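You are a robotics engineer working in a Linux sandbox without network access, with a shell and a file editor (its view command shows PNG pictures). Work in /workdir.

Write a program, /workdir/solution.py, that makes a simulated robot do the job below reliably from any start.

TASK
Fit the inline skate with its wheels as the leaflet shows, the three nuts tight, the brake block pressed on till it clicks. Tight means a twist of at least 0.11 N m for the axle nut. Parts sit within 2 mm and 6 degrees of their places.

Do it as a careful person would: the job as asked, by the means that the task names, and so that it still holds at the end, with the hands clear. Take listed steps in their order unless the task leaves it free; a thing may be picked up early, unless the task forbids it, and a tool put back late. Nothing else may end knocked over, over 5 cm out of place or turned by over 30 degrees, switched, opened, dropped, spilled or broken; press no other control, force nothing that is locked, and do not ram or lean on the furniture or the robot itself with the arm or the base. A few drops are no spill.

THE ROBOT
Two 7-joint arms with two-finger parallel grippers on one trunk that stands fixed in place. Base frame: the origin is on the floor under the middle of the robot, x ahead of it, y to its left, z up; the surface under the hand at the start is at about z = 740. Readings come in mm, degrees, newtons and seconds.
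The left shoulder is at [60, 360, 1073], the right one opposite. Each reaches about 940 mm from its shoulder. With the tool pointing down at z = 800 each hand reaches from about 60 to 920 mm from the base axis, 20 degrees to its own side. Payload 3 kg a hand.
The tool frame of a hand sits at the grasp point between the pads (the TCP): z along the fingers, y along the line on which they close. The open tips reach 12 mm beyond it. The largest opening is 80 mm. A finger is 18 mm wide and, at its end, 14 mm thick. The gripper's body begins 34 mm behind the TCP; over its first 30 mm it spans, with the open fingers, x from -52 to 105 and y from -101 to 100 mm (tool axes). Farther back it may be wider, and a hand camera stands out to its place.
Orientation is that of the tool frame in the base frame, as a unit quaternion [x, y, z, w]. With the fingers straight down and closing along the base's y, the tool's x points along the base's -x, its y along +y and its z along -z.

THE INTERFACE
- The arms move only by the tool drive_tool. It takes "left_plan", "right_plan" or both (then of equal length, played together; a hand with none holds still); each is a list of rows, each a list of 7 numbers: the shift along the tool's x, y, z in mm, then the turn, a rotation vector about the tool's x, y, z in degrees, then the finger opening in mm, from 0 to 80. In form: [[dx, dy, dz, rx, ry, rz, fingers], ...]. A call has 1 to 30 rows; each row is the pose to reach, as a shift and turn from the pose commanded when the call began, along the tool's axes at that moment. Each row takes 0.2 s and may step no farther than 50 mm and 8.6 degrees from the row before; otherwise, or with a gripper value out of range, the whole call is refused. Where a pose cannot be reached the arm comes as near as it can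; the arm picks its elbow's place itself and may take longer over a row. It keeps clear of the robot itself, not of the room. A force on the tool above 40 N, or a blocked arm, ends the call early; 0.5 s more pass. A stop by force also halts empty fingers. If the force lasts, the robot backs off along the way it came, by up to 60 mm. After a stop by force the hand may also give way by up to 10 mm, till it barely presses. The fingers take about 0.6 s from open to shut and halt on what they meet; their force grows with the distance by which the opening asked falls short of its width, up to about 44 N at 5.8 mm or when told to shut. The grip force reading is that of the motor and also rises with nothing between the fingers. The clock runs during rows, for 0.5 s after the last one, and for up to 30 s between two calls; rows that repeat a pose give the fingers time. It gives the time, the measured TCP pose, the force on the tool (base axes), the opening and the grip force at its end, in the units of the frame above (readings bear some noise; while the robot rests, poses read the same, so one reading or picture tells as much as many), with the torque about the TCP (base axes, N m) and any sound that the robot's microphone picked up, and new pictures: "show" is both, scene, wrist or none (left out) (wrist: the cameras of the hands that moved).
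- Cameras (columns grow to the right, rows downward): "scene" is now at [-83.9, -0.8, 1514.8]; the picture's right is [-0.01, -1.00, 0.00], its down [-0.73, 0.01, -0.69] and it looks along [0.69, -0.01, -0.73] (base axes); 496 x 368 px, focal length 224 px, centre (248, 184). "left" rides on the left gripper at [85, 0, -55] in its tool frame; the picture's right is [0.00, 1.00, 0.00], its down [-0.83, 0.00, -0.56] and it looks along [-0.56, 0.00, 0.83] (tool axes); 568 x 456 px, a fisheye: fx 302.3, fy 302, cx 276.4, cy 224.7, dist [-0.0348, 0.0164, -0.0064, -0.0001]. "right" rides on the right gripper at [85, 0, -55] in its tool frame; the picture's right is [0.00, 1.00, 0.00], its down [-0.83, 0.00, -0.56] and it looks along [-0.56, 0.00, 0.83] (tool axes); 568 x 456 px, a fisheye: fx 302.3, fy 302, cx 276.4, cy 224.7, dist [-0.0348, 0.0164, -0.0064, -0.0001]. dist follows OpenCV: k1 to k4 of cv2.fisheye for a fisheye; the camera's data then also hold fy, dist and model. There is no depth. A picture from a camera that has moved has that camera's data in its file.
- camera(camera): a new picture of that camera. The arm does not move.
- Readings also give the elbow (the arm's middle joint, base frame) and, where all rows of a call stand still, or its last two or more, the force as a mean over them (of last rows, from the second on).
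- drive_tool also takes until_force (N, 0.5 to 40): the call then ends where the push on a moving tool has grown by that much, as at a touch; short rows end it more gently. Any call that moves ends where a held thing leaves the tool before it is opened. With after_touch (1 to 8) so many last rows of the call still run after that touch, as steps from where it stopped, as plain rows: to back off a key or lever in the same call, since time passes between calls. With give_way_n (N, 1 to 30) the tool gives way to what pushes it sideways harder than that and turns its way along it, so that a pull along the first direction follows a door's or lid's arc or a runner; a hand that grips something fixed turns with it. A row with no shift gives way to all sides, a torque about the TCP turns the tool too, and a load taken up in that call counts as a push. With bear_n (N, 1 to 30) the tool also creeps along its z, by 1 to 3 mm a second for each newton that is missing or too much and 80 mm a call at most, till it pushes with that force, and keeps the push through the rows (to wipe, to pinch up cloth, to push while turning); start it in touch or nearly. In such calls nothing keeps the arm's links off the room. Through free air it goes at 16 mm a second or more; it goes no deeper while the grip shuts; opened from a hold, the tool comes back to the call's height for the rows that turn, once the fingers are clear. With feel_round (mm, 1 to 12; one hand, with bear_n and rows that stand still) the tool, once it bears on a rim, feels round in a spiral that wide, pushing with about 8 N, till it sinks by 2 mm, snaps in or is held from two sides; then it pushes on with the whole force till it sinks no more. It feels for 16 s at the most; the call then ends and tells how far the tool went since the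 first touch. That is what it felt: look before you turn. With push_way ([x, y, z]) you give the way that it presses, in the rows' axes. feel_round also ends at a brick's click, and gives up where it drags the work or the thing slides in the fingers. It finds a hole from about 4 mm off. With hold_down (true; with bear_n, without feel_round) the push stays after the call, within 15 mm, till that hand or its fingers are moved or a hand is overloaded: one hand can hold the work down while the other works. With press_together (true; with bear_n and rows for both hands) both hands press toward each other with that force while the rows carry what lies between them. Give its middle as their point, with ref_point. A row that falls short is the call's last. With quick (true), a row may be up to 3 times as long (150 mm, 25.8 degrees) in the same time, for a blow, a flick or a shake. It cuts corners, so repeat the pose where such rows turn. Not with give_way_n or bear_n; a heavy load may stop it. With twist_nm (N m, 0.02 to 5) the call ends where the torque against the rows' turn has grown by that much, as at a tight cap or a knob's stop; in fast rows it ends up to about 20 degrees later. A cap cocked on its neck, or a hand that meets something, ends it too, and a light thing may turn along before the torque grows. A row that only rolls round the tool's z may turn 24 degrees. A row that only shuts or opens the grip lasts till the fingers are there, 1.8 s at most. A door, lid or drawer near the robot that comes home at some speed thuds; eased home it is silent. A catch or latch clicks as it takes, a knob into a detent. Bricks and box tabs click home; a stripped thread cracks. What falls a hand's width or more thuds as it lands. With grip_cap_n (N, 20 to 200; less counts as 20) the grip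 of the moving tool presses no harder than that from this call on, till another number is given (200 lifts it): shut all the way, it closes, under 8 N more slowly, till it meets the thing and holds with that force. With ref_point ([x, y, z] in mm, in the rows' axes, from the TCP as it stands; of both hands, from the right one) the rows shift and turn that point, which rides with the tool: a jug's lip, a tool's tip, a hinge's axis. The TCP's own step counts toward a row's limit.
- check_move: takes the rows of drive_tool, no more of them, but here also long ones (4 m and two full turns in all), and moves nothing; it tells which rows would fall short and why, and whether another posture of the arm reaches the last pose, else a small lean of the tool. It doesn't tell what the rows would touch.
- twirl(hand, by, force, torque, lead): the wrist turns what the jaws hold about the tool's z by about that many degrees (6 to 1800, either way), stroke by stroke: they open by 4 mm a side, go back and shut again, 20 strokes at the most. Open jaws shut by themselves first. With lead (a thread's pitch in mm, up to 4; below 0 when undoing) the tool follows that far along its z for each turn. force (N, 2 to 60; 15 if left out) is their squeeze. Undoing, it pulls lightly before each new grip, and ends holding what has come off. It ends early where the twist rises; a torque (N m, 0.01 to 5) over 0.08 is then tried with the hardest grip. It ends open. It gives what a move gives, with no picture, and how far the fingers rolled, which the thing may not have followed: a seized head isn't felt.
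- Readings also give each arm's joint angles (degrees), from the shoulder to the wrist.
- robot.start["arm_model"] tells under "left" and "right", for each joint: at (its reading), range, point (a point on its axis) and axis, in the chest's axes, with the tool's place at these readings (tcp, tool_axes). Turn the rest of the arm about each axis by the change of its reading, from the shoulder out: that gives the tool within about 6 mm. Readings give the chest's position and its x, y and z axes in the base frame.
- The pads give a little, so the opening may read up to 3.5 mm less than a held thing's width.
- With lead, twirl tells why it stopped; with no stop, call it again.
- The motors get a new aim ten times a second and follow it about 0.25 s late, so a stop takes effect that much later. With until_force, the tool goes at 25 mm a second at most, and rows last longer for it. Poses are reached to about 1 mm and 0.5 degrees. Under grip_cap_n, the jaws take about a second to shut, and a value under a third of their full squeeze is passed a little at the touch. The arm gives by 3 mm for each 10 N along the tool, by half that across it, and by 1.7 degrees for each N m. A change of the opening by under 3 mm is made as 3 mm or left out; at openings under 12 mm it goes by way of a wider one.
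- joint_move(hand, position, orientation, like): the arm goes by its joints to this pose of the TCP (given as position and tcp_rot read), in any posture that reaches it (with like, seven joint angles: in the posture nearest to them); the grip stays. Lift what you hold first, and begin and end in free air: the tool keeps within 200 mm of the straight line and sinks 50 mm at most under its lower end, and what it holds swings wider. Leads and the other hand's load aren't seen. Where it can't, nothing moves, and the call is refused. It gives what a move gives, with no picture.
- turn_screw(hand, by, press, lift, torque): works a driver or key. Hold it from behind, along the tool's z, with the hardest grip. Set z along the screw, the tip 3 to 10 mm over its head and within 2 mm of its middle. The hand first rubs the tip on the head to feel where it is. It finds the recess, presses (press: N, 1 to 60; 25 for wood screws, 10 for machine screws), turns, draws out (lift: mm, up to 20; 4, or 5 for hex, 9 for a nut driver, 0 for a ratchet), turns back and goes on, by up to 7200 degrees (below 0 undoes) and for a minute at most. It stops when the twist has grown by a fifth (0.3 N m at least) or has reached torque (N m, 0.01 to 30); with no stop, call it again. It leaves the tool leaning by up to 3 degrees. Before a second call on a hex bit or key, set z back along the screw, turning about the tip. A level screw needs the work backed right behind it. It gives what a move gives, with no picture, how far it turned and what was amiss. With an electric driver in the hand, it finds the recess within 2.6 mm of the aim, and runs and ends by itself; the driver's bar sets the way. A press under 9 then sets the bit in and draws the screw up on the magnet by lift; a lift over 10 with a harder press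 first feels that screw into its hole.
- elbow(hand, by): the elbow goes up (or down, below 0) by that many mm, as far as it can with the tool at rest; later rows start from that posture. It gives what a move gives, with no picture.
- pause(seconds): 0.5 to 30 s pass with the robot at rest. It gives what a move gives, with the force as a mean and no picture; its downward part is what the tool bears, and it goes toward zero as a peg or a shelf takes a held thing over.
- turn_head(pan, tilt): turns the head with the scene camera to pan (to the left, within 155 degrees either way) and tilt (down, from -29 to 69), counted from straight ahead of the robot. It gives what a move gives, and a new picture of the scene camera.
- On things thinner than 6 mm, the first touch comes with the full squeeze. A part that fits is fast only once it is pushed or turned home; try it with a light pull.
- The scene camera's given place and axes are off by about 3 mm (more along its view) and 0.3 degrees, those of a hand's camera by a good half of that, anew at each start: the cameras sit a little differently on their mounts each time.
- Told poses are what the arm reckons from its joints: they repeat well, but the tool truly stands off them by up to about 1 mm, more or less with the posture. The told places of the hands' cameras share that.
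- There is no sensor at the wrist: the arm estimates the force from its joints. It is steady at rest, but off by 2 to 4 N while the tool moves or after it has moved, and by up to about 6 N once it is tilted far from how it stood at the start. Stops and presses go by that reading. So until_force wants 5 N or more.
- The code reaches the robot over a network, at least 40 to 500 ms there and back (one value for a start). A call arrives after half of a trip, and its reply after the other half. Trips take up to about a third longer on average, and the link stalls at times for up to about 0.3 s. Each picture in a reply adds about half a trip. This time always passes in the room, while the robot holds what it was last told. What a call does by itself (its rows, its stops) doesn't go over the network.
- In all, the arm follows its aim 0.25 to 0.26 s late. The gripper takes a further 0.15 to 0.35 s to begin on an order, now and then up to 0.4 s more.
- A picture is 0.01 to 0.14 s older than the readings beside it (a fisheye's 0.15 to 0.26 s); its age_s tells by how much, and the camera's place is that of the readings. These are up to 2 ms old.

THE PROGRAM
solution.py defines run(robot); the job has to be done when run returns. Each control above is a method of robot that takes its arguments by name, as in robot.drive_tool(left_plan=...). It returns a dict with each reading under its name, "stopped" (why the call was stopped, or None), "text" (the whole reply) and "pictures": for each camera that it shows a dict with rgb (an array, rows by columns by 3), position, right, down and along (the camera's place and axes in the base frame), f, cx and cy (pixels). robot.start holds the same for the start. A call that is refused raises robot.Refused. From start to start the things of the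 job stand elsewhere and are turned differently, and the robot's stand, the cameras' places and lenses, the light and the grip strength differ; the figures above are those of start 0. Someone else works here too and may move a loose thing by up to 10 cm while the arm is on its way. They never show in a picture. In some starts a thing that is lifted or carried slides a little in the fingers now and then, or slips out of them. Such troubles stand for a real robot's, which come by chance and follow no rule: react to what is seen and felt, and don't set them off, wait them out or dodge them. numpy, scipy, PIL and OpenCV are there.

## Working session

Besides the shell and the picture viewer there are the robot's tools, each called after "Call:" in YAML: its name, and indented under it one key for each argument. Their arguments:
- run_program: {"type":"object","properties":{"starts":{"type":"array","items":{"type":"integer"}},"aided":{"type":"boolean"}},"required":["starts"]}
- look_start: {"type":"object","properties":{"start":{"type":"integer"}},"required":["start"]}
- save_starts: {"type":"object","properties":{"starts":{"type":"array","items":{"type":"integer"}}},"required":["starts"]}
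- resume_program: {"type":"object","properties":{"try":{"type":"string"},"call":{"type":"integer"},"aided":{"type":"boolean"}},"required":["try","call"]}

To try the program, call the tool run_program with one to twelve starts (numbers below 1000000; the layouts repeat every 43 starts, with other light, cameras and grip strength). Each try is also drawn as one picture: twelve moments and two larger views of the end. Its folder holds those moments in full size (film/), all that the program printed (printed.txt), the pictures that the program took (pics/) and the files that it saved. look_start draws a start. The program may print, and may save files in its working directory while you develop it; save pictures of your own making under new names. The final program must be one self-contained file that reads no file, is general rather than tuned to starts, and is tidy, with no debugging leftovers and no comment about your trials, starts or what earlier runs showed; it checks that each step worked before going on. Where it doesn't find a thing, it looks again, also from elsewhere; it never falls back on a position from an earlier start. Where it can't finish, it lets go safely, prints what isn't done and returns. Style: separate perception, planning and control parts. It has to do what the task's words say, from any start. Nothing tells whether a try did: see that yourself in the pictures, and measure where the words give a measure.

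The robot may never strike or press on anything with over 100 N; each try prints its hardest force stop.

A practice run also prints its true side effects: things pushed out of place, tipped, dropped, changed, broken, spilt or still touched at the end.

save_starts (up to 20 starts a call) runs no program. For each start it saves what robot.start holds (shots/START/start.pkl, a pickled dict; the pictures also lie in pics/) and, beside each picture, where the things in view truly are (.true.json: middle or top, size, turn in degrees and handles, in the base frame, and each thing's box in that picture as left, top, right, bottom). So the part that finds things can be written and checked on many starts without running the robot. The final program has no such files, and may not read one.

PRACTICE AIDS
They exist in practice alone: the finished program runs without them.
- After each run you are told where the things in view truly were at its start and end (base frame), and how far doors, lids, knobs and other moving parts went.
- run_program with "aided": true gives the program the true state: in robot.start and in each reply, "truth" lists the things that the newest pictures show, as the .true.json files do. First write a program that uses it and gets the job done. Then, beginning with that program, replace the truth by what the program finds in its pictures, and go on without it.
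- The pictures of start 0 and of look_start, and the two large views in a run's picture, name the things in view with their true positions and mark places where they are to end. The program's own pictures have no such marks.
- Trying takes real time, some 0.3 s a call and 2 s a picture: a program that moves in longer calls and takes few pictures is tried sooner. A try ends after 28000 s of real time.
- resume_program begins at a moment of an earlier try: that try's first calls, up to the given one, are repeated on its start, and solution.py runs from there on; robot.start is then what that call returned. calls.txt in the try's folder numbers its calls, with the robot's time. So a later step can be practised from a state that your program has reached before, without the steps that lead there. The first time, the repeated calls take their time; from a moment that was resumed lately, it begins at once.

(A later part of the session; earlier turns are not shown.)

```bash
cd /workdir && cat src/h_job.py
```

```text
# ---------------------------------------------------------------------------------------------
# The job
# ---------------------------------------------------------------------------------------------

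KIT_LOOKOUTS = ((560, 220), (620, 80), (660, 300), (480, 380), (480, 20), (700, -100))
HEAD_POSES = ((0, 42), (-12, 36), (12, 48))
SURVEY = ((40, 260, 168, -20), (130, 345, 168, -20), (230, 255, 150, 0), (230, 365, 150, 0))
WIDER_SURVEY = ((50, 80, 168, -20), (20, 400, 168, -20), (150, 190, 175, -10), (150, 440, 175, -10))
PART_VIEWS = ((45, 45, 55), (0, 0, 36), (20, -50, 55), (65, 0, 65))     # from the top of the part
POST_VIEWS = ((20, 38, 45), (20, -38, 45), (50, 0, 50), (-5, 0, 45))    # from the tip of the post
HOPS = [vec()] + [radius * turn('z', way).apply(vec(1.0)) for radius, ways in (
    (1.0, (0, 180, 90, 270)), (1.9, (0, 180, 45, 225, 135, 315, 90, 270)), (2.9, (0, 180))) for way in ways]
SAFE_HEIGHT = TABLE_HEIGHT + 125
POISE = 5.0                 # how far over a part the fingertips wait
SEATED, JAMMED = 1.2, 3.0   # how proud a part may feel if it is home, and if pushing moves it no more
MISSING = -3.2              # how far under its seat the fingertips get only where there is no part


class Unfinished(Exception):
    """The job cannot go on."""


class Job:
    def __init__(self, robot):
        self.robot = robot
        self.arms = {side: Arm(robot, side) for side in SIDES}
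        self.site = None
        self.parked, self.unsure = set(), []
        self.to_fit = {kind: kind.count for kind in (BEARING, SPACER, WHEEL, PLATE, WASHER, NUT, BLOCK)}
        self.to_do = [(step, axle) for step in (LOWER_BEARING, SPACER_STEP, WHEEL_STEP, UPPER_BEARING)
                      for axle in AXLE_TIPS]
        self.to_do += [(PLATE_STEP, 'middle axle')]
        self.to_do += [(step, axle) for step in (WASHER_STEP, NUT_STEP) for axle in AXLE_TIPS]
        self.to_do += [(BLOCK_STEP, 'brake stud')]

    def work(self):
        try:
            self.set_up()
        except (Interrupted, Unfinished) as trouble:
            self.recover(trouble)
            self.set_up()
        posts = {post.name: post for post in self.site.axles + [self.site.stud]}
        while self.to_do:
            step, name = self.to_do[0]
            self.fit(step, posts[name])
            self.to_do.pop(0)

    def wind_up(self):
        """Puts down what is still held, and takes both hands clear."""
        for arm in self.arms.values():
            try:
                if arm.load:
                    self.set_down(arm, 0.0, arm.side)
                self.park(arm)
            except (Interrupted, Unfinished, self.robot.Refused) as trouble:
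                print(f'The {arm.side} hand could not withdraw: {trouble}')

    # Getting about

    def follow_route(self, arm, goal, opening=None):
        """Takes a hand to a pose; an empty one sets its opening once it has risen."""
        if self.site is None:
            arm.move(goal)
        else:
            points = hand_points(max(arm.opening, opening or 0.0), arm.load)
            first, *rest = plan_route(self.site, arm.aim, goal, points)
            if opening is not None and first.position[2] > arm.aim.position[2] + 1 and rest:
                arm.move(first)
            arm.move(first, *rest, opening=opening)

    def travel(self, arm, goal, opening=None):
        """Takes a hand to a pose, by way of its parking place if the arm's posture keeps it from there."""
        self.parked.discard(arm.side)
        for waypoint in plan_lane(self.site, arm.side, arm.aim, goal, arm.load) if arm.load else ():
            self.follow_route(arm, waypoint)
            arm.raise_elbow()
        self.follow_route(arm, goal, opening)
        if not arm.tool.is_near(goal, 15.0, 8.0):
            self.follow_route(arm, parking_of(arm.side))
            arm.raise_elbow()
            self.follow_route(arm, goal, opening)

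    def park(self, arm):
        if arm.side not in self.parked:
            self.follow_route(arm, parking_of(arm.side), WIDEST)
            arm.raise_elbow()
            self.parked.add(arm.side)

    def use(self, side):
        """The arm of a side, once the other one is out of its way."""
        for other in self.arms.values():
            if other.side != side:
                self.park(other)
        return self.arms[side]

    def view_from(self, arm, tool, opening=None):
        self.travel(arm, tool, opening)
        arm.raise_elbow()
        return arm.look()

    def view_from_about(self, arm, tool):
        """A view with the fingers wide open, from as near to a pose as the hand may go."""
        return self.view_from(arm, plan_viewpoint(self.site, arm.side, tool, hand_points(WIDEST)), WIDEST)

    # Finding the kit and its parts

    def set_up(self):
        left = self.use('left')
        self.site = Site(self.look_for_kit(left))
        board = self.feel_surface(left, plan_free_spot(self.site))
        rings = [place for kind, place in PEGGED if kind is BEARING]
        self.site = Site(self.calibrate_arm(left, BEARING.shape, rings, self.site.kit.raised_to(board)))
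        right = self.use('right')
        self.look_for_leaflet()
        self.calibrate_on_plate(right)
        self.survey(right, [self.survey_pose('right', spot) for spot in SURVEY], (WHEEL, NUT, BLOCK))
        for kind in (WHEEL, NUT, BLOCK):
            self.search(kind, right)

    def look_for_kit(self, arm):
        for x, y in KIT_LOOKOUTS:
            kit = find_kit(self.view_from(arm, Pose(vec(x, y, TABLE_HEIGHT + 210), facing_down(0, -25))))
            if kit:
                return kit
        raise Unfinished('the board with the bearings is nowhere to be seen')

    def look_for_leaflet(self):
        """Narrows the room that is left for the leaflet down to where it stands."""
        for pan, tilt in HEAD_POSES:
            picture = self.robot.turn_head(pan=pan, tilt=tilt)['pictures']['scene']
            leaflet = find_leaflet(HeadView(picture), self.site.kit)
            if leaflet:
                self.site.leaflet, self.site.leaflet_play = leaflet, 10.0
                return

    def feel_surface(self, arm, spot):
        """The height of a surface, as an arm feels it near a pose that should put its fingertips on it."""
        self.travel(arm, spot.shifted(20 * UP), 20.0)
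        touched = arm.feel(34.0)
        height = arm.height - TIP
        arm.rise(30.0)
        if not touched:
            raise Unfinished('a surface is not where it was seen')
        return height

    def calibrate_on_plate(self, arm):
        """Finds how an arm's camera sits, from the holes of the plate."""
        site, plate = self.site, None
        for _ in range(3):
            for thing in site.of_kind(PLATE):
                plate = self.examine(arm, thing, facing_down(site.kit.yaw), WIDEST, 8.0)
            if plate:
                break
            self.search(PLATE, arm, site.kit.position)
            self.use(arm.side)
        else:
            raise Unfinished('the plate is nowhere to be seen')
        on_top = Pose(plate.pose.to_world(UP * (TIP + PLATE.height / 2)), facing_down(site.kit.yaw))
        top = self.feel_surface(arm, on_top)
        pose = self.calibrate_arm(arm, Shape(((HOLE_RADIUS, 0),)), HOLES, plate.pose.raised_to(top - PLATE.height / 2))
        site.things[site.things.index(plate)] = Thing(PLATE, pose)

    def calibrate_arm(self, arm, shape, marks, frame):
        """Finds how an arm's camera sits, from a pattern at a known height. Returns the pattern's frame."""
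        middle, views = at_height(frame.to_world(np.mean(marks, axis=0)), self.site.kit.position[2]), []
        for yaws, height in (((-55, 0, 55, 110), 72), ((80, 25, -30), 95)):
            for yaw in self.site.kit.yaw - SIDES[arm.side] * np.array(yaws):
                tool = Pose(middle + turn('z', yaw).apply(vec(25, 0, height)), facing_down(yaw))
                views.append(self.view_from_about(arm, tool))
            result = calibrate(views, shape, marks, frame)
            if result:
                arm.mount = result[0]
                return result[1]
        raise Unfinished(f'the {arm.side} camera could not be calibrated')

    def survey_pose(self, side, spot):
        x, y, z, pitch = spot
        return Pose(self.site.kit.to_world(vec(x, SIDES[side] * y, z)), facing_down(self.site.kit.yaw, pitch))

    def survey(self, arm, tools, kinds):
        """Looks from some poses, and notes the parts of these kinds that are not known yet."""
        site = self.site
        views = [self.view_from_about(arm, tool) for tool in tools]
        for kind in kinds:
            site.things += detect(views, kind, site, self.to_fit[kind] - len(site.of_kind(kind)))

    def search(self, kind, arm, near=None):
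        """Looks for missing parts: first near a place, then over both halves of the board."""
        rounds = []
        if near is not None:
            kit = self.site.kit
            tools = [Pose(at_height(near, kit.position[2]) + kit.rotation.apply(offset), facing_down(kit.yaw, -15))
                     for offset in ((-10, 0, 150), (50, 55, 150), (50, -55, 150))]
            rounds.append((max(SIDES, key=lambda side: (
                min(0.0, *(reach_to_spare(side, tool) for tool in tools)), side == arm.side)), tools))
        for side in sorted(SIDES, key=lambda side: side != arm.side):
            rounds += [(side, [self.survey_pose(side, spot) for spot in spots]) for spots in (SURVEY, WIDER_SURVEY)]
        for side, tools in rounds:
            if len(self.site.of_kind(kind)) >= self.to_fit[kind]:
                return
            self.survey(self.use(side), tools, (kind,))

    def examine(self, arm, thing, rotation, opening, rise=2.5):
        """Looks closely at a thing, and corrects what is known of it. Returns it, or None if it is gone."""
        site, kind, views = self.site, thing.kind, []
        top = thing.pose.position + UP * kind.height / 2
        for tool in plan_views(site, arm.side, top, rotation, PART_VIEWS, hand_points(opening)):
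            views.append(self.view_from(arm, tool, opening))
            if len(views) >= 2:
                fit = recognise(views[-3:], kind, thing.pose, 8.0, rise)
                if fit.support > CLEAR_SUPPORT or fit.support < 0.25:
                    break
        if fit.support < FAINT_SUPPORT:
            site.doubt(thing)
            return None
        low = thing.pose.position[2] - fit.pose.position[2]
        if max(fit.pose.tilt, thing.pose.tilt) < LEVEL and abs(low) < 3:    # what it rests on tells its height, too
            fit = refine(views[-3:], kind.shape, fit.pose.shifted(low / 2 * UP), (2, 2, 0, 0, 0, 0))
        site.things.remove(thing)
        site.things.append(Thing(kind, fit.pose))
        return site.things[-1]

    # Handling parts

    def fetch(self, kind, fitter):
        """Gets a part upright into the fitter's hand, by way of the board where need be."""
        site, chosen = self.site, None
        site.doubts.clear()
        for _ in range(20):
            if not site.of_kind(kind):
                self.search(kind, self.arms[fitter])
            if not site.of_kind(kind):
                raise Unfinished(f'no {kind.name} is to be found within reach')
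            options = [(plan_taking(site, thing, fitter), thing) for thing in site.of_kind(kind)]
            grasp, thing = min((option for option in options if option[0]),
                               key=lambda option: (option[1] is not chosen, option[0].cost), default=options[0])
            if grasp is None:
                site.doubt(thing)
                self.search(kind, self.arms[fitter], thing.pose.position)
                continue
            arm = self.use(grasp.side)
            try:
                chosen = self.examine(arm, thing, grasp.viewing, grasp.opening)
                if chosen is None:
                    self.search(kind, arm, thing.pose.position)
                    continue
                grasp = plan_taking(site, chosen, fitter)
                if grasp is None or grasp.side != arm.side:
                    continue
                if grasp.drag is not None:
                    self.slide(arm, chosen, grasp)
                elif self.pick(arm, chosen, grasp):
                    if grasp.exact:
                        return
                    chosen = self.set_down(arm, grasp.release, fitter)
            except Interrupted as trouble:
                self.recover(trouble, fitter)
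                self.search(kind, arm, arm.tool.position)
        raise Unfinished(f'no {kind.name} could be picked up')

    def pick(self, arm, thing, grasp):
        """Takes a thing up. Tells whether the hand holds it."""
        kind = thing.kind
        top = thing.pose.to_world(body_points(kind))[:, 2].max()
        over_top = top + 8 - grasp.tool.to_world(finger_points(grasp.opening))[:, 2].min()
        hover = plan_hover(self.site, grasp.tool, hand_points(grasp.opening), over_top, thing)
        approach = hover.position[2] - grasp.tool.position[2]
        self.site.failed_grasps.append(grasp.tool)
        self.travel(arm, hover, grasp.opening)
        arm.settle(hover)
        arm.lower(approach + (3.0 if grasp.from_floor else 0.0))
        if arm.height < grasp.tool.position[2] + 2.5:
            arm.set_fingers(0.0)
            if 0.78 * kind.width < arm.width < kind.width + 2:
                self.site.failed_grasps.pop()
                self.site.things.remove(thing)
                held = arm.tool.relative(thing.pose)
                held = held if kind.length else Pose(held.position * vec(1, 0, 1), held.rotation)
                arm.load = Load(kind, held, arm.width)
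                arm.move(*(arm.aim.shifted(height * UP) for height in (6, 12, 20, 40)))
                self.check_load(arm, [arm.look()])
                return True
            arm.set_fingers(grasp.opening)
        arm.rise(approach + 15)
        return False

    def slide(self, arm, thing, grasp):
        """Slides a thing out of a tight spot under the fingertips, and looks where it has got to."""
        hover = plan_hover(self.site, grasp.tool, hand_points(0.0), 15.0, thing)
        self.travel(arm, hover, 0.0)
        arm.settle(hover, 0.7)
        if arm.lower(arm.height - grasp.tool.position[2] + 5) and arm.height < grasp.tool.position[2] + 6:
            self.site.things.remove(thing)
            arm.drag(grasp.drag)
        else:
            self.site.doubt(thing)
        arm.rise(30.0)
        self.search(thing.kind, arm, thing.pose.position + grasp.drag)

    @staticmethod
    def check_load(arm, views):
        """Corrects what is known of how the part sits in the hand."""
        load = arm.load
        fit = locate_load([view.carried_to(arm.tool) for view in views], load.kind, arm.tool, load.pose)
        if fit.support > FAINT_SUPPORT:
            arm.load = Load(load.kind, arm.tool.relative(fit.pose), arm.width)

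    def set_down(self, arm, pitch, fitter):
        """Puts the held part on a free place of the board. Returns it as a thing that lies there."""
        kind = arm.load.kind
        tool = plan_set_down(self.site, arm.side, arm.tool, arm.load, pitch, fitter)
        if tool is None:
            raise Unfinished(f'there is no room to put the {kind.name} down')
        self.travel(arm, plan_hover(self.site, tool, hand_points(0.0, arm.load), 8.0))
        arm.lower(arm.height - tool.position[2] + 6)
        pose = arm.load_pose
        arm.release(8.0)
        arm.rise(kind.height + 20)
        self.site.things.append(Thing(kind, come_to_rest(self.site, kind, pose)))
        return self.site.things[-1]

    def recover(self, trouble, fitter=None):
        """Gets the hands clear and empty after something went wrong."""
        print(f'Trying again, as {trouble}')
        for arm in self.arms.values():
            if arm.height < SAFE_HEIGHT:
                if arm.load is None and arm.opening < arm.width - 2:
                    arm.set_fingers(min(arm.width + 8, WIDEST))
                arm.rise(SAFE_HEIGHT - arm.height)
            if arm.load:
                self.set_down(arm, 0.0, fitter)

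    # Fitting parts

    def fit(self, step, post):
        """Does one step of the leaflet on one post, and checks it."""
        fitter = choose_fitter(self.site, step.kind, post)
        arm, height = self.arms[fitter], None
        for _ in range(6):
            try:
                if height is None:
                    if step is not PLATE_STEP:
                        self.sight_post(self.use(fitter), post)
                    self.fetch(step.kind, fitter)
                    height = self.thread(arm, step, post)
                if height is None:
                    self.set_down(arm, 0.0, fitter)
                    continue
                if step is NUT_STEP:
                    self.screw_down(arm, post, height)
                elif step.tight or height - step.seat > SEATED:
                    self.push_home(arm, step, post, height)
                break
            except Interrupted as trouble:
                let_go_at = None if arm.load else arm.tool.position
                self.recover(trouble, fitter)
                height = None if let_go_at is None else self.find_on_post(self.use(fitter), step, post)
                if height is None:
                    self.search(step.kind, arm, let_go_at)
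        else:
            raise Unfinished(f'the {step.name} does not go onto the {post.name}')
        self.to_fit[step.kind] -= 1
        for each in self.site.axles if step is PLATE_STEP else [post]:
            each.done.append(step)

    def sight_post(self, arm, post):
        """Measures where a post stands now. Returns the views."""
        views, points, rotation = [], hand_points(arm.opening, arm.load), facing_down(self.site.kit.yaw)
        tools = list(plan_views(self.site, arm.side, post.tip.position, rotation, POST_VIEWS, points))
        tools[:2] = sorted(tools[:2], key=lambda tool: apart(tool.position, arm.tool.position))
        for tool in tools:
            views.append(self.view_from(arm, tool))
            if len(views) >= 2 and measure_post(views, post, 4.0 * (len(views) - 1)) > 0.42:
                return views
        if measure_post(views, post, 25.0) > 0.3:
            return views
        raise Unfinished(f'the {post.name} is not to be seen')

    def sight_axles(self, arm):
        """Measures all three axles from beside them, with the plate in the hand. Returns the pose of their row."""
        site, points = self.site, hand_points(0.0, arm.load)
        middle, toe, heel = site.axles
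        rotation = squared_up(arm.side, arm.load, site.kit.yaw)
        views = [self.view_from(arm, plan_viewpoint(site, arm.side, Pose(
            middle.tip.position + site.kit.rotation.apply(vec(-45, -SIDES[arm.side] * y, 45)), rotation), points))
            for y in (-5, 50, 105)]
        for axle in site.axles:
            near = sorted(views, key=lambda view: apart(view.camera.position, axle.tip.position))
            if measure_post(near[:2], axle, 4.0) < 0.3 and measure_post(views, axle, 25.0) < 0.3:
                raise Interrupted(f'the {axle.name} is not to be seen')
        row = heel.tip.position - toe.tip.position
        return Pose(np.mean([axle.tip.position for axle in site.axles], axis=0),
                    turn('z', np.degrees(np.arctan2(-row[0], row[1]))) * SKATE_LEAN)

    def thread(self, arm, step, post):
        """Puts the held part over a post and lets go. Returns its height there, or None if it is still held."""
        arm.clicked = False
        for hops in (HOPS[:1], HOPS):
            if hops is HOPS and step is not PLATE_STEP:
                self.check_load(arm, self.sight_post(arm, post))
            tip = self.sight_axles(arm) if step is PLATE_STEP else post.tip
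            self.travel(arm, over_tip(arm.side, arm.load, tip, 15.0 + 0.07 * step.kind.length))
            if step is PLATE_STEP or abs(arm.width - arm.load.width) > 0.35:
                self.check_load(arm, [arm.look()])
            for hop in hops:
                if self.try_on(arm, step, tip.shifted(hop)):
                    height = post.height_of(arm.load_pose.position)
                    arm.release()
                    return height
        return None

    @staticmethod
    def try_on(arm, step, tip):
        """Lowers the held part over a tip. Tells whether it went on; if not, it is lifted clear again."""
        half = step.kind.height / 2

        def sunk():
            return tip.position[2] - arm.load_pose.position[2] + half

        arm.settle(over_tip(arm.side, arm.load, tip, 3.0))
        arm.lower(12.0, max(half - step.seat - 7.0, 0.0), tip.axis)
        if step.press and (sunk() > 1.5 or step is BLOCK_STEP) and sunk() < half - step.seat - 0.7:
            arm.bear(step.press, lambda: sunk() > half - step.seat - 0.7)
        if sunk() >= step.caught:
            return True
        arm.rise(sunk() + 3, step=4.0)
        return False

    def find_on_post(self, arm, step, post):
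        """The height at which a part that was let fall sits on its post, or None if it does not."""
        views = [self.view_from(arm, tool, 40.0) for tool in plan_views(
            self.site, arm.side, post.tip.position, facing_down(self.site.kit.yaw), POST_VIEWS[:3], hand_points(40.0))]
        highest = step.kind.height / 2 - 1
        guess = Pose(post.point_at((step.seat + highest) / 2), post.tip.rotation)
        fit = locate(views, step.kind.shape, guess, 1.5, (highest - step.seat) / 2, 3.0)
        return post.height_of(fit.pose.position) if fit.support > 0.45 else None

    def poise(self, arm, step, post, height, opening):
        """Brings the fingertips just over a part that sits at about this height on its post."""
        above = Pose(post.point_at(height + step.kind.height / 2 + TIP + POISE), facing_down(self.site.kit.yaw))
        clear = above.position[2]
        if apart(arm.tool.position, above.position) > 3:
            clear = max(clear, post.tip.position[2] + TIP + 2 * POISE)
        if arm.height < clear - 1:
            arm.rise(clear - arm.height)
        arm.move(above.raised_to(arm.aim.position[2]), above, opening=opening)
        arm.settle(above, 0.7)

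    def push_home(self, arm, step, post, height):
        """Pushes a part down onto its seat with the fingertips."""
        for attempt in range(4):
            self.poise(arm, step, post, height, step.prod)
            arm.prod(POISE + max(height - step.seat, 0.0), post.tip.axis)
            proud = post.proud(step, arm.height)
            sank, height = height - step.seat - proud, step.seat + proud
            arm.rise(POISE)
            if proud < MISSING and not arm.clicked:
                raise Interrupted(f'the {step.name} is not to be felt on the {post.name}')
            if arm.clicked if step is BLOCK_STEP else proud < (JAMMED if attempt and sank < 0.4 else SEATED):
                return
        if proud > JAMMED:
            raise Unfinished(f'the {step.name} on the {post.name} stands {proud:.1f} mm proud')

    def screw_down(self, arm, post, height):
        """Turns a nut down its thread until it is tight."""
        opening = NUT.width + 7
        around = Pose(post.point_at(height) + NUT.grip * UP, facing_down(self.site.kit.yaw))
        arm.move(around.raised_to(arm.aim.position[2]), opening=opening)
        arm.settle(around)
        free_turns = min((height - NUT_STEP.seat + 0.5) / THREAD_PITCH, THREAD_TURNS)
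        for _ in range(int(free_turns * 360 / STROKE)):
            arm.stroke(opening)
            if arm.width < NUT.width - 4:
                raise Interrupted(f'the nut is no longer on the {post.name}')
        for _ in range(6):
            arm.set_fingers(opening)
            arm.settle(Pose(at_height(around.position, arm.height), facing_down(TWIRL_YAW)))
            if arm.twirl(360):
                break
            arm.stroke(opening, -BACK_OFF)      # a nut that is seated already shows no rise in twist
        else:
            arm.stroke(opening)
            arm.set_fingers(opening)
            self.unsure.append(f'the nut on the {post.name} is turned down, but its twist could not be measured')
        self.poise(arm, NUT_STEP, post, NUT_STEP.seat + 2, 0.0)
        arm.feel(POISE + 6)
        proud = post.proud(NUT_STEP, arm.height)
        arm.rise(10.0)
        if proud > JAMMED:
            raise Unfinished(f'the nut on the {post.name} has jammed {proud:.1f} mm above its seat')


def run(robot):
    job = Job(robot)
    try:
        job.work()
    except (Unfinished, Interrupted, robot.Refused) as trouble:
        print(f'Stopped, as {trouble}.')
    job.wind_up()
    if job.to_do:
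        print('Not done: ' + ', '.join(f'{step.name} on the {post}' for step, post in job.to_do) + '.')
    else:
        print('The skate is fitted.')
    for doubt in job.unsure:
        print(f'Not sure: {doubt}.')
```

```bash
cd /workdir && cat src/f_plan.py src/g_control.py
```

```text
# ---------------------------------------------------------------------------------------------
# Planning
# ---------------------------------------------------------------------------------------------

EXACT_REACH, ROUGH_REACH = 12.0, 5.0    # reach to spare for fitting, and for merely moving parts
PARKING = vec(430.0, 480.0, 1000.0)
YAWS = np.arange(0, 180, 15)
PLATE_HOLDS = (0, 25, -25, 48, -48)     # where along its length the plate may be held
HASTY_ROOM = 5.0                        # a hand that passes anything more closely feels its way
ROOMY_GRASP, DRAG_COST = 32.0, 200.0    # a grasp of this cost leaves room; any grasp is better than a drag
LANE = vec(42, -175, 50), vec(42, 200, 50)      # parts are carried along here, in front of the skate


def shoulder_of(side):
    return SHOULDER * vec(1, SIDES[side], 1)


def parking_of(side):
    return Pose(PARKING * vec(1, SIDES[side], 1), facing_down())


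def wrist_yaw(side, yaw):
    """Of the two yaws at which the fingers close along one line, the one that suits an arm's wrist."""
    lowest = EASY_YAW[side] / 2 - 90
    return (yaw - lowest) % 180 + lowest


def reach_to_spare(side, tool):
    """How much farther an arm could stretch with its tool at this pose."""
    wrist = tool.to_local(shoulder_of(side)) + WRIST_BACK * UP
    return ARM_LENGTH - np.hypot(wrist[2], np.hypot(wrist[0], wrist[1]) - WRIST_OFFSET)


def elbow_swing(side, tool, elbow):
    """By how many degrees an elbow has swung out from above the line between shoulder and wrist."""
    line = tool.to_world(-WRIST_BACK * UP) - shoulder_of(side)
    aside = np.cross(UP, line)
    above = np.cross(line, aside) / np.linalg.norm(line)
    return abs(np.degrees(np.arctan2(*np.array([aside, above]) @ (elbow - shoulder_of(side)))))


def finger_points(opening, sections=FINGER_SECTIONS):
    return np.array([(x, side * (opening / 2 + y), z) for z, half, span in sections
                     for x in (-half, 0.0, half) for y in span for side in (-1, 1)])


def body_points(kind):
    """Points on the rims of a part, in its own frame."""
    return np.vstack([circle(kind.width / 2, z, 12) + vec(y=y) for z in (-kind.height / 2, kind.height / 2)
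                      for y in np.linspace(-kind.length / 2, kind.length / 2, 1 + int(kind.length / 20))])


@dataclass(frozen=True, eq=False)
class Load:
    """A part in a hand."""
    kind: Kind
    pose: Pose              # in the tool's frame
    width: float            # what the opening reads on it


def hand_points(opening, load=None):
    if load is None:
        return np.vstack([HAND_BODY, finger_points(opening)])
    return np.vstack([HAND_BODY, finger_points(load.width), load.pose.to_world(body_points(load.kind))])


@dataclass(eq=False)
class Post:
    """An axle or the brake stud, with the steps that are done on it."""
    name: str
    tip: Pose
    bare: Shape
    done: list = field(default_factory=list)

    def shape(self):
        """What shows of it now."""
        shape = self.bare
        for step in self.done:
            shape = AXLE_OVER_PLATE if step is PLATE_STEP else shape + step.kind.shape.raised(step.seat)
        return shape

    def height_of(self, point):
        return point[2] - self.tip.position[2]

    def point_at(self, height):
        return self.tip.to_world(height * UP)

    def proud(self, step, tool_height):
        """How far above its seat a part stands, from the height of a tool whose fingertips rest on it."""
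        return tool_height - TIP - step.kind.height / 2 - self.point_at(step.seat)[2]


class Site:
    """Where the kit is, what still lies about, and what a hand has to keep clear of."""

    def __init__(self, kit):
        self.kit = kit
        self.things = [Thing(kind, kit.compose(Pose(place))) for kind, place in PEGGED + [(PLATE, PLATE_REST)]]
        self.axles = [Post(name, kit.compose(Pose(tip, SKATE_LEAN)), AXLE) for name, tip in AXLE_TIPS.items()]
        self.stud = Post('brake stud', kit.compose(Pose(STUD_TIP, SKATE_LEAN)), STUD)
        self.leaflet, self.leaflet_play = kit.compose(LEAFLET_STAND), LEAFLET_PLAY
        self.failed_grasps = []
        self.doubts = []        # places where a part seemed to lie, but could not be taken

    def of_kind(self, kind):
        return [thing for thing in self.things if thing.kind is kind]

    def doubt(self, thing):
        self.things.remove(thing)
        self.doubts.append(thing.pose.position)

    def without(self, thing):
        """The site as it will be once a thing has left its place."""
        site = copy(self)
        site.things = [other for other in self.things if other is not thing]
        return site

    def side_of(self, point):
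        return 'left' if self.kit.to_local(point)[1] > 20 else 'right'

    @staticmethod
    def inside(places, box, margin=0.0):
        x, y = places[..., 0], places[..., 1]
        return (box[0] - margin < x) & (x < box[1] + margin) & (box[2] - margin < y) & (y < box[3] + margin)

    def may_hold_parts(self, places):
        """Which places of the kit's frame are not taken by the skate, a known part or what stands about."""
        points = self.kit.to_world(places)
        taken = [self.inside(places, box) for box in SKATE + BASKET] + [self.from_leaflet(points) < 0]
        if self.doubts:
            taken.append(sum(np.linalg.norm((points - doubt)[..., :2], axis=-1) < 15 for doubt in self.doubts) > 1)
        for thing in self.things:
            x, y, _ = thing.pose.to_local(points).transpose(2, 0, 1)
            taken.append(np.hypot(x, np.maximum(np.abs(y) - thing.kind.length / 2, 0)) < thing.kind.width / 2 + 3)
        return ~np.any(taken, axis=0)

    def from_leaflet(self, points):
        """How far some points lie from the leaflet and the room behind it."""
        x, y, z = np.moveaxis(self.leaflet.to_local(points), -1, 0)
        return np.max([-x - LEAFLET_MARGIN, np.abs(y) - LEAFLET_WIDTH / 2 - self.leaflet_play,
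                       z - LEAFLET_LENGTH - LEAFLET_MARGIN], axis=0)

    def floor_under(self, places, margin=3.0):
        """The height of the table, or of the board grown by a margin, at places of the kit's frame."""
        return np.where(self.inside(places, BOARD, margin), 0.0, -BOARD_THICKNESS)

    def height_over_floor(self, points, margin=3.0):
        """How far the lowest of some points lies above the board or the table."""
        places = self.kit.to_local(points)
        return np.min(places[:, 2] - self.floor_under(places, margin))

    def obstacles(self, without=None, overhanging=True):
        """Columns in the kit's frame: middle x and y, half sizes, corner radius and height."""
        columns = [((x0 + x1) / 2, (y0 + y1) / 2, (x1 - x0) / 2, (y1 - y0) / 2, 0, height)
                   for x0, x1, y0, y1, height in SKATE + RAILS + BASKET]
        columns += [(x, y, 0, 0, 5, 14) for x, y in PEGS
                    if without is None or apart(self.kit.to_local(without.pose.position), (x, y)) > 4]
        posts = self.axles + [self.stud]
        columns += [(x, y, 0, 0, 9, z) for x, y, z in self.kit.to_local([post.tip.position for post in posts])]
        fitted = [Thing(step.kind, Pose(post.point_at(step.seat), self.kit.rotation)) for post in posts
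                  for step in post.done if overhanging and (step is not PLATE_STEP or post is self.axles[0])]
        for thing in self.things + fitted:
            if thing is not without:
                top = self.kit.to_local(thing.pose.to_world(body_points(thing.kind)))[:, 2].max()
                for y in np.linspace(-0.5, 0.5, 1 + int(thing.kind.length / 20)) * thing.kind.length:
                    x, y, _ = self.kit.to_local(thing.pose.to_world(vec(y=y)))
                    columns.append((x, y, 0, 0, thing.kind.width / 2, top))
        return np.array(columns, float)

    def clearance(self, points, obstacles):
        """The least distance from some points to the obstacles; below zero inside one."""
        places = self.kit.to_local(points)[:, None]
        beyond = np.abs(places[..., :2] - obstacles[:, :2]) - obstacles[:, 2:4]
        beside = np.linalg.norm(np.maximum(beyond, 0), axis=-1) + np.minimum(beyond.max(axis=-1), 0) - obstacles[:, 4]
        above = places[..., 2] - obstacles[:, 5]
        distances = np.where((beside > 0) & (above > 0), np.hypot(beside, above), np.maximum(beside, above))
        return min(distances.min(), self.from_leaflet(points).min())


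def plan_route(site, start, goal, points):
    """Waypoints that take the points of a hand to a goal over the top of everything in the way."""
    obstacles = site.obstacles()
    wanted = np.clip(site.clearance(goal.to_world(points), obstacles) - 1, 3.0, 12.0)
    routes = []
    for height in np.arange(min(start.position[2], goal.position[2]), site.kit.position[2] + 175, 12.0):
        first, last = (pose.raised_to(max(height, pose.position[2])) for pose in (start, goal))
        room = min(site.clearance(pose.to_world(points), obstacles) for pose in [first] + between(first, last, 12, 8))
        routes.append((min(room, wanted), -height, [first, last, goal]))
        if room >= wanted:
            break
    return max(routes, key=lambda route: route[:2])[2] if routes else [goal]


def plan_viewpoint(site, side, tool, points):
    """The pose nearest to a wanted one that an arm reaches with its hand clear."""
    obstacles = site.obstacles()
    inward = at_height(shoulder_of(side) - tool.position, 0.0)
    for _ in range(60):
        if reach_to_spare(side, tool) < ROUGH_REACH:
            tool = tool.shifted(4 * inward / np.linalg.norm(inward))
        elif site.clearance(tool.to_world(points), obstacles) < 8:
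            tool = tool.shifted(site.kit.rotation.apply(vec(-2, 0, 4)))
        else:
            break
    return tool


def plan_lane(site, side, start, goal, load):
    """Waypoints that take a load round the front of the skate rather than over the boot."""
    ends = np.clip(site.kit.to_local([start.position, goal.position]), *LANE)
    if apart(start.position, goal.position) < 90 or np.allclose(*ends):
        return []
    return [plan_viewpoint(site, side, Pose(place, goal.rotation), hand_points(0.0, load))
            for place in site.kit.to_world(ends)]


def plan_hover(site, tool, points, least, thing=None):
    """The pose, at least so far above another, down to which a hand can come without feeling its way."""
    obstacles, hand = site.obstacles(without=thing), tool.to_world(points)
    tight = [height for height in least + np.arange(0.0, 90.0, 4.0)
             if site.clearance(hand + height * UP, obstacles) < HASTY_ROOM]
    return tool.shifted(UP * max([least] + [height + 4 for height in tight]))


def squared_up(side, load, yaw):
    """The tool's rotation that holds a load level and, if it is long, turned to a yaw."""
    if not load.kind.length:
        return facing_down(yaw)
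    return min((turn('z', yaw + half_turn) * load.pose.rotation.inv() for half_turn in (0, 180)),
               key=lambda rotation: abs(heading_of(rotation) - EASY_YAW[side]))


def over_tip(side, load, tip, gap):
    """The tool's pose that holds a load with this gap over the tip of a post."""
    rotation = squared_up(side, load, tip.yaw)
    return Pose(tip.to_world((load.kind.height / 2 + gap) * UP) - rotation.apply(load.pose.position), rotation)


def plan_views(site, side, target, rotation, offsets, points):
    """Poses from which to look at a target. An offset's y counts toward the arm's own side."""
    heading = turn('z', heading_of(rotation))
    own_side = np.sign(heading.inv().apply(shoulder_of(side) - target)[1])
    for offset in offsets:
        yield plan_viewpoint(site, side, Pose(target + heading.apply(vec(1, own_side, 1) * offset), rotation), points)


def plan_free_spot(site):
    """A pose with the fingertips on the left half of the board, as far from everything as need be."""
    obstacles, points = site.obstacles(), hand_points(20.0)
    spots = [Pose(site.kit.to_world(vec(x, y, TIP)), facing_down(site.kit.yaw))
             for y in range(140, 410, 20) for x in range(-20, 120, 20)]
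    return max(spots, key=lambda spot: min(site.clearance(spot.to_world(points), obstacles), 14.0))


@dataclass(frozen=True, eq=False)
class Grasp:
    side: str
    tool: Pose
    opening: float
    cost: float
    exact: bool = False         # whether the part can go from this grasp straight onto the skate
    release: float = 0.0        # the pitch at which it comes nearest to standing upright
    from_floor: bool = False    # whether the part is so flat that the fingertips must touch down first
    drag: np.ndarray = None     # if the fingertips only rest on the part: the shift by which they slide it

    @property
    def viewing(self):
        """The rotation from which to look at the part: the grasp's own, unless that leans back."""
        heading = heading_of(self.tool.rotation)
        leans_back = turn('z', -heading).apply(self.tool.axis)[0] < -0.05
        return facing_down(heading) if leans_back else self.tool.rotation


def grasp_rotations(site, thing, side):
    """The ways for an arm to hold a thing: a rotation, whether it is exact, the release pitch and a cost."""
    tilt, axis = thing.pose.tilt, thing.pose.axis
    if thing.kind.length:
        for roll in (7.0 * SIDES[side], 0.0) if tilt < LEVEL else ():      # a roll lifts the hand over the boot
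            yield turn('z', wrist_yaw(side, thing.pose.yaw + 90)) * turn('x', roll) * facing_down(), True, 0.0, 0.0
        return
    yaws = wrist_yaw(side, YAWS + site.kit.yaw)
    if tilt < LEVEL:
        for yaw in yaws:
            for pitch in PITCHES:
                yield facing_down(yaw, pitch), pitch == 0, pitch, 0.03 * abs(yaw - site.kit.yaw) + 0.1 * abs(pitch)
        return
    if tilt < 170:
        yaws = wrist_yaw(side, np.degrees(np.arctan2(axis[1], axis[0])) + np.array([0, -8, 8]))
    for yaw in yaws:
        lean = np.degrees(np.arctan2(turn('z', -yaw).apply(axis)[0], axis[2]))
        for pitch in PITCHES:
            for swing in (lean, lean - 360 * np.sign(lean)):
                release = np.clip(pitch + swing, min(PITCHES), max(PITCHES))
                left_over = abs(pitch + swing - release)
                cost = 0.5 * left_over + 0.05 * abs(pitch) + 0.03 * abs(yaw - site.kit.yaw)
                yield facing_down(yaw, pitch), False, release, cost


def leading_edge(rotation):
    """The middle of the fingertips' lowest edge, in the tool's frame."""
    return vec(-FINGER_SECTIONS[0][1] * np.sign(rotation.apply(vec(1.0))[2].round(2)), 0, TIP)


def grasp_poses(thing, rotation):
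    """Where the tool may go to hold a thing: pairs of its pose and the point of the pads that has to reach down."""
    kind, middle = thing.kind, thing.pose.position
    if thing.pose.tilt > LEVEL:
        yield Pose(middle - rotation.apply(5 * UP), rotation), TIP * UP
    elif not kind.is_flat:
        yield Pose(middle - rotation.apply(kind.grip * UP), rotation), TIP * UP
< truncated lines 313-337 >
...     price = (cost + 2.0 * max(0.0, 8 - room) + 10 * max(0.0, 2 - room) + 0.5 * (kind.width + 14 - opening)
                         + 0.5 * max(0.0, apart(tool.position, thing.pose.position) - 30)
                         + 20 * sum(tool.is_near(failed, 8.0, 12.0) for failed in site.failed_grasps)
                         + 20 / spare + (0 if direct else 25 + 5 * (side != site.side_of(tool.position))))
                grasps.append(Grasp(side, tool, opening, price, direct, release, gap < 1 and kind.is_flat))
    return min(grasps, key=lambda grasp: grasp.cost, default=None)


def plan_press(site, spots, shifts, obstacles):
    """An arm and a pose that put shut fingertips on one of some spots and keep the hand clear through some shifts."""
    points = hand_points(0.0)
    sides = sorted(SIDES, key=lambda side: side != site.side_of(spots[0] + shifts[-1]))
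    for least, spot, side, pitch, yaw in product((6.0, 1.0), spots, sides, (0, 18, 32), (0, 45, 135, 90)):
        rotation = facing_down(wrist_yaw(side, site.kit.yaw + yaw), pitch)
        tool = Pose(spot - rotation.apply(leading_edge(rotation)), rotation)
        if all(reach_to_spare(side, tool.shifted(shift)) > EXACT_REACH
               and site.clearance(tool.to_world(points) + shift, obstacles) > least for shift in shifts):
            return side, tool
    return None, None


def plan_drag(site, thing, fitter):
    """A way to slide a thing that no hand can get round to where one can, or None."""
    kind, obstacles, on_floor = thing.kind, site.obstacles(thing), site.obstacles(thing, overhanging=False)
    body = thing.pose.to_world(body_points(kind))
    tightest = np.clip(site.clearance(body, on_floor), -3.0, 0.0) - 2.5     # what is dragged swings past what it grazes
    angles = list(range(0, 360, 15)) + [along + off for along in (90, 270) for off in (-3, 3, -6, 6) if kind.length]
    for distance, angle in product(np.arange(20, 70 + 1.2 * kind.length, 20), angles):
        way = turn('z', site.kit.yaw + angle).apply(vec(1.0))
        shifts = np.arange(0, distance + 1, 10)[:, None] * way
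        end = come_to_rest(site, kind, thing.pose.shifted(shifts[-1]))
        if (not site.inside(site.kit.to_local(end.position), BOARD, -6.0)
                or site.clearance(end.to_world(body_points(kind)), on_floor) < -1
                or any(site.clearance(body + shift, on_floor) < tightest for shift in shifts[1:])):
            continue
        lying = end.position[2] - site.kit.position[2]
        ahead = thing.pose.to_world(vec(y=0.4 * kind.length * way @ thing.pose.rotation.apply(vec(y=1.0))))
        spots = ahead + site.kit.rotation.apply([vec(x * kind.width, 0, lying) for x in (0.0, -0.3)])
        side, tool = plan_press(site, spots, shifts, obstacles)
        grasp = side and plan_grasp(site.without(thing), Thing(kind, end), fitter)
        if grasp and grasp.cost < ROOMY_GRASP:
            return Grasp(side, tool, kind.width + 14, DRAG_COST + distance, drag=shifts[-1])
    return None


def plan_taking(site, thing, fitter):
    return plan_grasp(site, thing, fitter) or plan_drag(site, thing, fitter)


def plan_set_down(site, side, start, load, pitch, fitter):
    """A pose that puts a load on a free place of the board where the fitter can take it, or None."""
    kind, obstacles, options = load.kind, site.obstacles(), []
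    empty, loaded = hand_points(kind.width + 14), hand_points(0.0, load)
    if kind.length:
        rotations = [squared_up(side, load, site.kit.yaw)]
        again = facing_down(wrist_yaw(fitter, site.kit.yaw + 90))
    else:
        rotations = [facing_down(wrist_yaw(side, site.kit.yaw + yaw), pitch) for yaw in (0, -30, 30, -55, 55, 90)]
        again = facing_down(site.kit.yaw)
    margin = max(kind.width / 2 - 5, 20)
    places = [site.kit.compose(Pose(vec(x, y, kind.height / 2))) for x in np.arange(BOARD[0] + margin, 230, 20)
              for y in np.arange(-390 + kind.length / 2, 400 - kind.length / 2, 20)]
    for place in sorted(places, key=lambda place: apart(place.position, start.position)):
        regrasp = Pose(place.position + UP * kind.grip, again)
        if reach_to_spare(fitter, regrasp) < EXACT_REACH + 18:
            continue
        room = min(site.clearance(regrasp.to_world(empty), obstacles),
                   site.clearance(place.to_world(body_points(kind)), obstacles) - (0 if kind.length else 8))
        for rotation in rotations if room > 3 else ():
            tool = Pose(place.position - rotation.apply(load.pose.position), rotation)
            tool = tool.shifted(-UP * site.height_over_floor(tool.to_world(loaded)))
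            if reach_to_spare(side, tool) > EXACT_REACH:
                least = min(room, site.clearance(tool.to_world(empty), obstacles))
                options.append((least, tool))
                if least > 12:
                    return tool
    return max(options, key=lambda option: option[0], default=(0, None))[1]


def come_to_rest(site, kind, pose):
    """How a part will lie once it is let go on the board at this pose."""
    tilt = 90 * round(pose.tilt / 90)
    way = np.degrees(np.arctan2(pose.axis[1], pose.axis[0])) if tilt == 90 else pose.yaw
    height = (kind.width if tilt == 90 else kind.height) / 2
    return Pose(at_height(pose.position, site.kit.position[2] + height), turn('z', way) * turn('y', tilt))


def choose_fitter(site, kind, post):
    """The arm that is to fit a part: the one on the parts' side, if it reaches the post."""
    over_post = Pose(post.point_at(10.0), facing_down(site.kit.yaw))
    near = [site.side_of(thing.pose.position) for thing in site.of_kind(kind)]
    return max(SIDES, key=lambda side: (min(reach_to_spare(side, over_post), EXACT_REACH), near.count(side)))


# ---------------------------------------------------------------------------------------------
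# Control
# ---------------------------------------------------------------------------------------------

ROWS_PER_CALL = 30
LANDING_STEP = 13.0         # a way down ends in rows no longer than this
TOUCH_FORCE, DRAG_FORCE, PROD_FORCE = 5.0, 9.0, 30.0
GIVE_WAY_FORCE, RESTING_FORCE, BLOCKED_FORCE = 3.0, 4.0, 8.5
ARM_GIVE = 18.0             # how far the arm yields under the force of a prod
STROKE, BACK_OFF = 220.0, 100.0     # how far one grip turns a nut on, and how far it is eased to feel it seat again
TWIRL_YAW = 50.0            # from here either wrist has room to turn clockwise
ELBOW_SWING = 22.0          # beyond this the shoulder soon runs out of travel


class Interrupted(Exception):
    """A move was stopped by something in the way, or the hand lost what it held."""


class Arm:
    """One arm. It keeps the pose that it was last told, from which all rows are counted."""

    def __init__(self, robot, side):
        self.robot, self.side = robot, side
        self.mount, self.load, self.clicked = CAMERA_MOUNT, None, False
        self.read(robot.start)
        self.aim, self.opening = self.tool, WIDEST

    def read(self, reply):
        self.tool = Pose(np.array(reply[f'{self.side}_position'], float),
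                         Rotation.from_quat(reply[f'{self.side}_tcp_rot']))
        self.width = reply[f'{self.side}_grip_width']
        self.force = np.linalg.norm(reply[f'{self.side}_ft_force'])
        self.elbow = np.array(reply[f'{self.side}_elbow'], float)
        self.clicked |= any(sound in str(reply.get('heard')) for sound in ('click', 'snap'))

    @property
    def height(self):
        return self.tool.position[2]

    @property
    def load_pose(self):
        return self.tool.compose(self.load.pose)

    def play(self, stages, **options):
        """Runs through pairs of a pose and an opening. Tells whether it ended on an awaited touch."""
        for first in range(0, len(stages), ROWS_PER_CALL):
            part = stages[first:first + ROWS_PER_CALL]
            steps = [(self.aim.relative(pose), opening) for pose, opening in part]
            rows = [[*step.position.tolist(), *step.rotation.as_rotvec(degrees=True).tolist(), float(opening)]
                    for step, opening in steps]
            reply = self.robot.drive_tool(**{f'{self.side}_plan': rows}, **options)
            self.read(reply)
            self.aim, self.opening = part[-1]
            stopped = reply['stopped'] or ''
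            touched = 'until_force' in options and 'the force on the tool' in stopped
            if touched and 'passed its limit' not in stopped:
                self.aim = min((pose for pose, _ in part), key=lambda pose: abs(pose.position[2] - self.height))
                self.aim = self.aim.raised_to(self.height)
            elif stopped or 'bear_n' in options:
                self.aim = self.tool
            if self.load and ('left the tool' in stopped or self.width < self.load.width - 6):
                lost, self.load = self.load, None
                raise Interrupted(f'the {lost.kind.name} slipped out of the {self.side} hand')
            if touched:
                return True
            if stopped:
                raise Interrupted(f'the {self.side} arm was stopped: {stopped}')
        return False

    def move(self, *waypoints, opening=None, step=45.0):
        """Goes through some poses and comes to rest at the last."""
        poses = [self.aim]
        for waypoint in waypoints:
            if not np.allclose(waypoint.position, poses[-1].position) or waypoint.rotation is not poses[-1].rotation:
                poses += between(poses[-1], waypoint, step, 8.0)
        if len(poses) > 1 and poses[-2].position[2] - poses[-1].position[2] > LANDING_STEP:
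            poses[-1:] = between(poses[-2], poses[-1], LANDING_STEP, 8.0)
        opening = self.opening if opening is None else opening
        self.play([(pose, opening) for pose in poses[1:] + poses[-1:]])
        if np.linalg.norm(self.aim.position - self.tool.position) > 1.8:
            if self.force > BLOCKED_FORCE:
                raise Interrupted(f'the {self.side} hand met something in its way')
            self.aim = self.tool

    def settle(self, goal, within=0.35):
        """Goes to a pose, then corrects its aim until the tool reads as standing there."""
        self.move(goal)
        for _ in range(4):
            if not self.tool.is_near(goal, 1.0 if self.force > BLOCKED_FORCE else 8.0, 5.0):
                raise Interrupted(f'the {self.side} arm does not get to its place')
            miss = goal.position - self.tool.position
            twist = (goal.rotation * self.tool.rotation.inv()).as_rotvec(degrees=True)
            if np.hypot(*miss[:2]) < within and abs(miss[2]) < 1.0 and np.all(np.abs(twist) < within * vec(2, 2, 1.2)):
                return
            aim = nudged(self.aim, 0.8 * np.concatenate([miss, twist]))
            aside = nudged(aim, np.array([2.0, 2.0, 0.0, 0.0, 0.0, 1.2]))     # small steps are swallowed
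            self.play([(pose, self.opening) for pose in (aside, aim, aim)])

    def raise_elbow(self):
        """Brings the elbow back up if it has wandered out to the side."""
        if elbow_swing(self.side, self.tool, self.elbow) > ELBOW_SWING:
            self.read(self.robot.elbow(hand=self.side, by=300))
            self.aim = self.tool

    def rise(self, by, step=45.0):
        """Goes straight up, until the tool reads as having got there."""
        height = self.height + by
        for _ in range(3):
            self.move(self.aim.raised_to(height), step=step)
            if self.height > height - 2:
                return

    def lower(self, slowly, then=0.0, axis=UP):
        """Goes down along an axis, first slowly and then faster, until it touches something."""
        halfway, end = self.aim.shifted(-slowly * axis), self.aim.shifted(-(slowly + then) * axis)
        poses = between(self.aim, halfway, 2.0, 8.0) if slowly > 0 else []
        poses += between(halfway, end, 5.0, 8.0) if then > 0 else []
        return self.play([(pose, self.opening) for pose in poses + [end]], until_force=TOUCH_FORCE)

    def feel(self, depth):
        """Goes down until two touches agree. Tells whether it then rests on something."""
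        lowest, last = self.height - depth, np.inf
        for _ in range(6):
            if self.height < lowest + 1 or not self.lower(self.height - lowest):
                break
            if abs(self.height - last) < 0.7:
                return True
            last = self.height
            self.rise(4.0)
        return False

    def prod(self, by, axis):
        """Pushes firmly down an axis, onto something that is expected to stop within so many mm."""
        stop, end = self.aim.shifted(-by * axis), self.aim.shifted(-(by + ARM_GIVE) * axis)
        poses = between(self.aim, stop, max(by / 10, 2.0), 8.0) + between(stop, end, 1.05, 8.0)
        self.play([(pose, self.opening) for pose in poses + [end]], until_force=PROD_FORCE)

    def bear(self, force, done):
        """Pushes down, giving way sideways, until done or until the tool sinks no more, then eases off."""
        for _ in range(6):
            before = self.height
            self.play([(self.aim, self.opening)] * 8, bear_n=force, give_way_n=GIVE_WAY_FORCE)
            if done() or before - self.height < 0.5:
                break
        self.play([(self.aim, self.opening)] * 5, bear_n=RESTING_FORCE, give_way_n=GIVE_WAY_FORCE)

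    def set_fingers(self, opening):
        self.play([(self.aim, opening)] * 2)

    def release(self, gap=5.0):
        load, self.load = self.load, None
        self.set_fingers(load.kind.width + gap)

    def look(self):
        picture = self.robot.camera(camera=self.side)['pictures'][self.side]
        return View(picture, self.tool, self.width, self.mount)

    def drag(self, shift):
        """Slides what lies under the fingertips along, bearing down on it."""
        poses = between(self.aim, self.aim.shifted(shift), 8.0, 8.0)
        self.play([(pose, self.opening) for pose in [self.aim] * 4 + poses + poses[-1:]],
                  bear_n=DRAG_FORCE, push_way=self.aim.rotation.inv().apply(-UP).tolist())

    def stroke(self, opening, by=STROKE):
        """Takes a new grip on a nut and turns it clockwise by one stroke, following its thread."""
        here = self.aim
        start = Pose(here.position, turn('z', EASY_YAW[self.side] + by / 2 - heading_of(here.rotation)) * here.rotation)
        end = Pose(here.position - UP * THREAD_PITCH * by / 360, turn('z', -by) * start.rotation)
        self.play([(pose, opening) for pose in [here] + between(here, start, 5.0, 22.0) + [start]]
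                  + [(pose, 0.0) for pose in [start, start] + between(start, end, 5.0, 22.0)])

    def twirl(self, by):
        """Turns a nut on clockwise. Tells whether it reached the tightening torque."""
        reply = self.robot.twirl(hand=self.side, by=by, force=15, torque=TIGHTENING_TORQUE, lead=THREAD_PITCH)
        self.read(reply)
        self.aim, self.opening = self.tool, self.width
        return 'torque asked for' in (reply['stopped'] or '')
```

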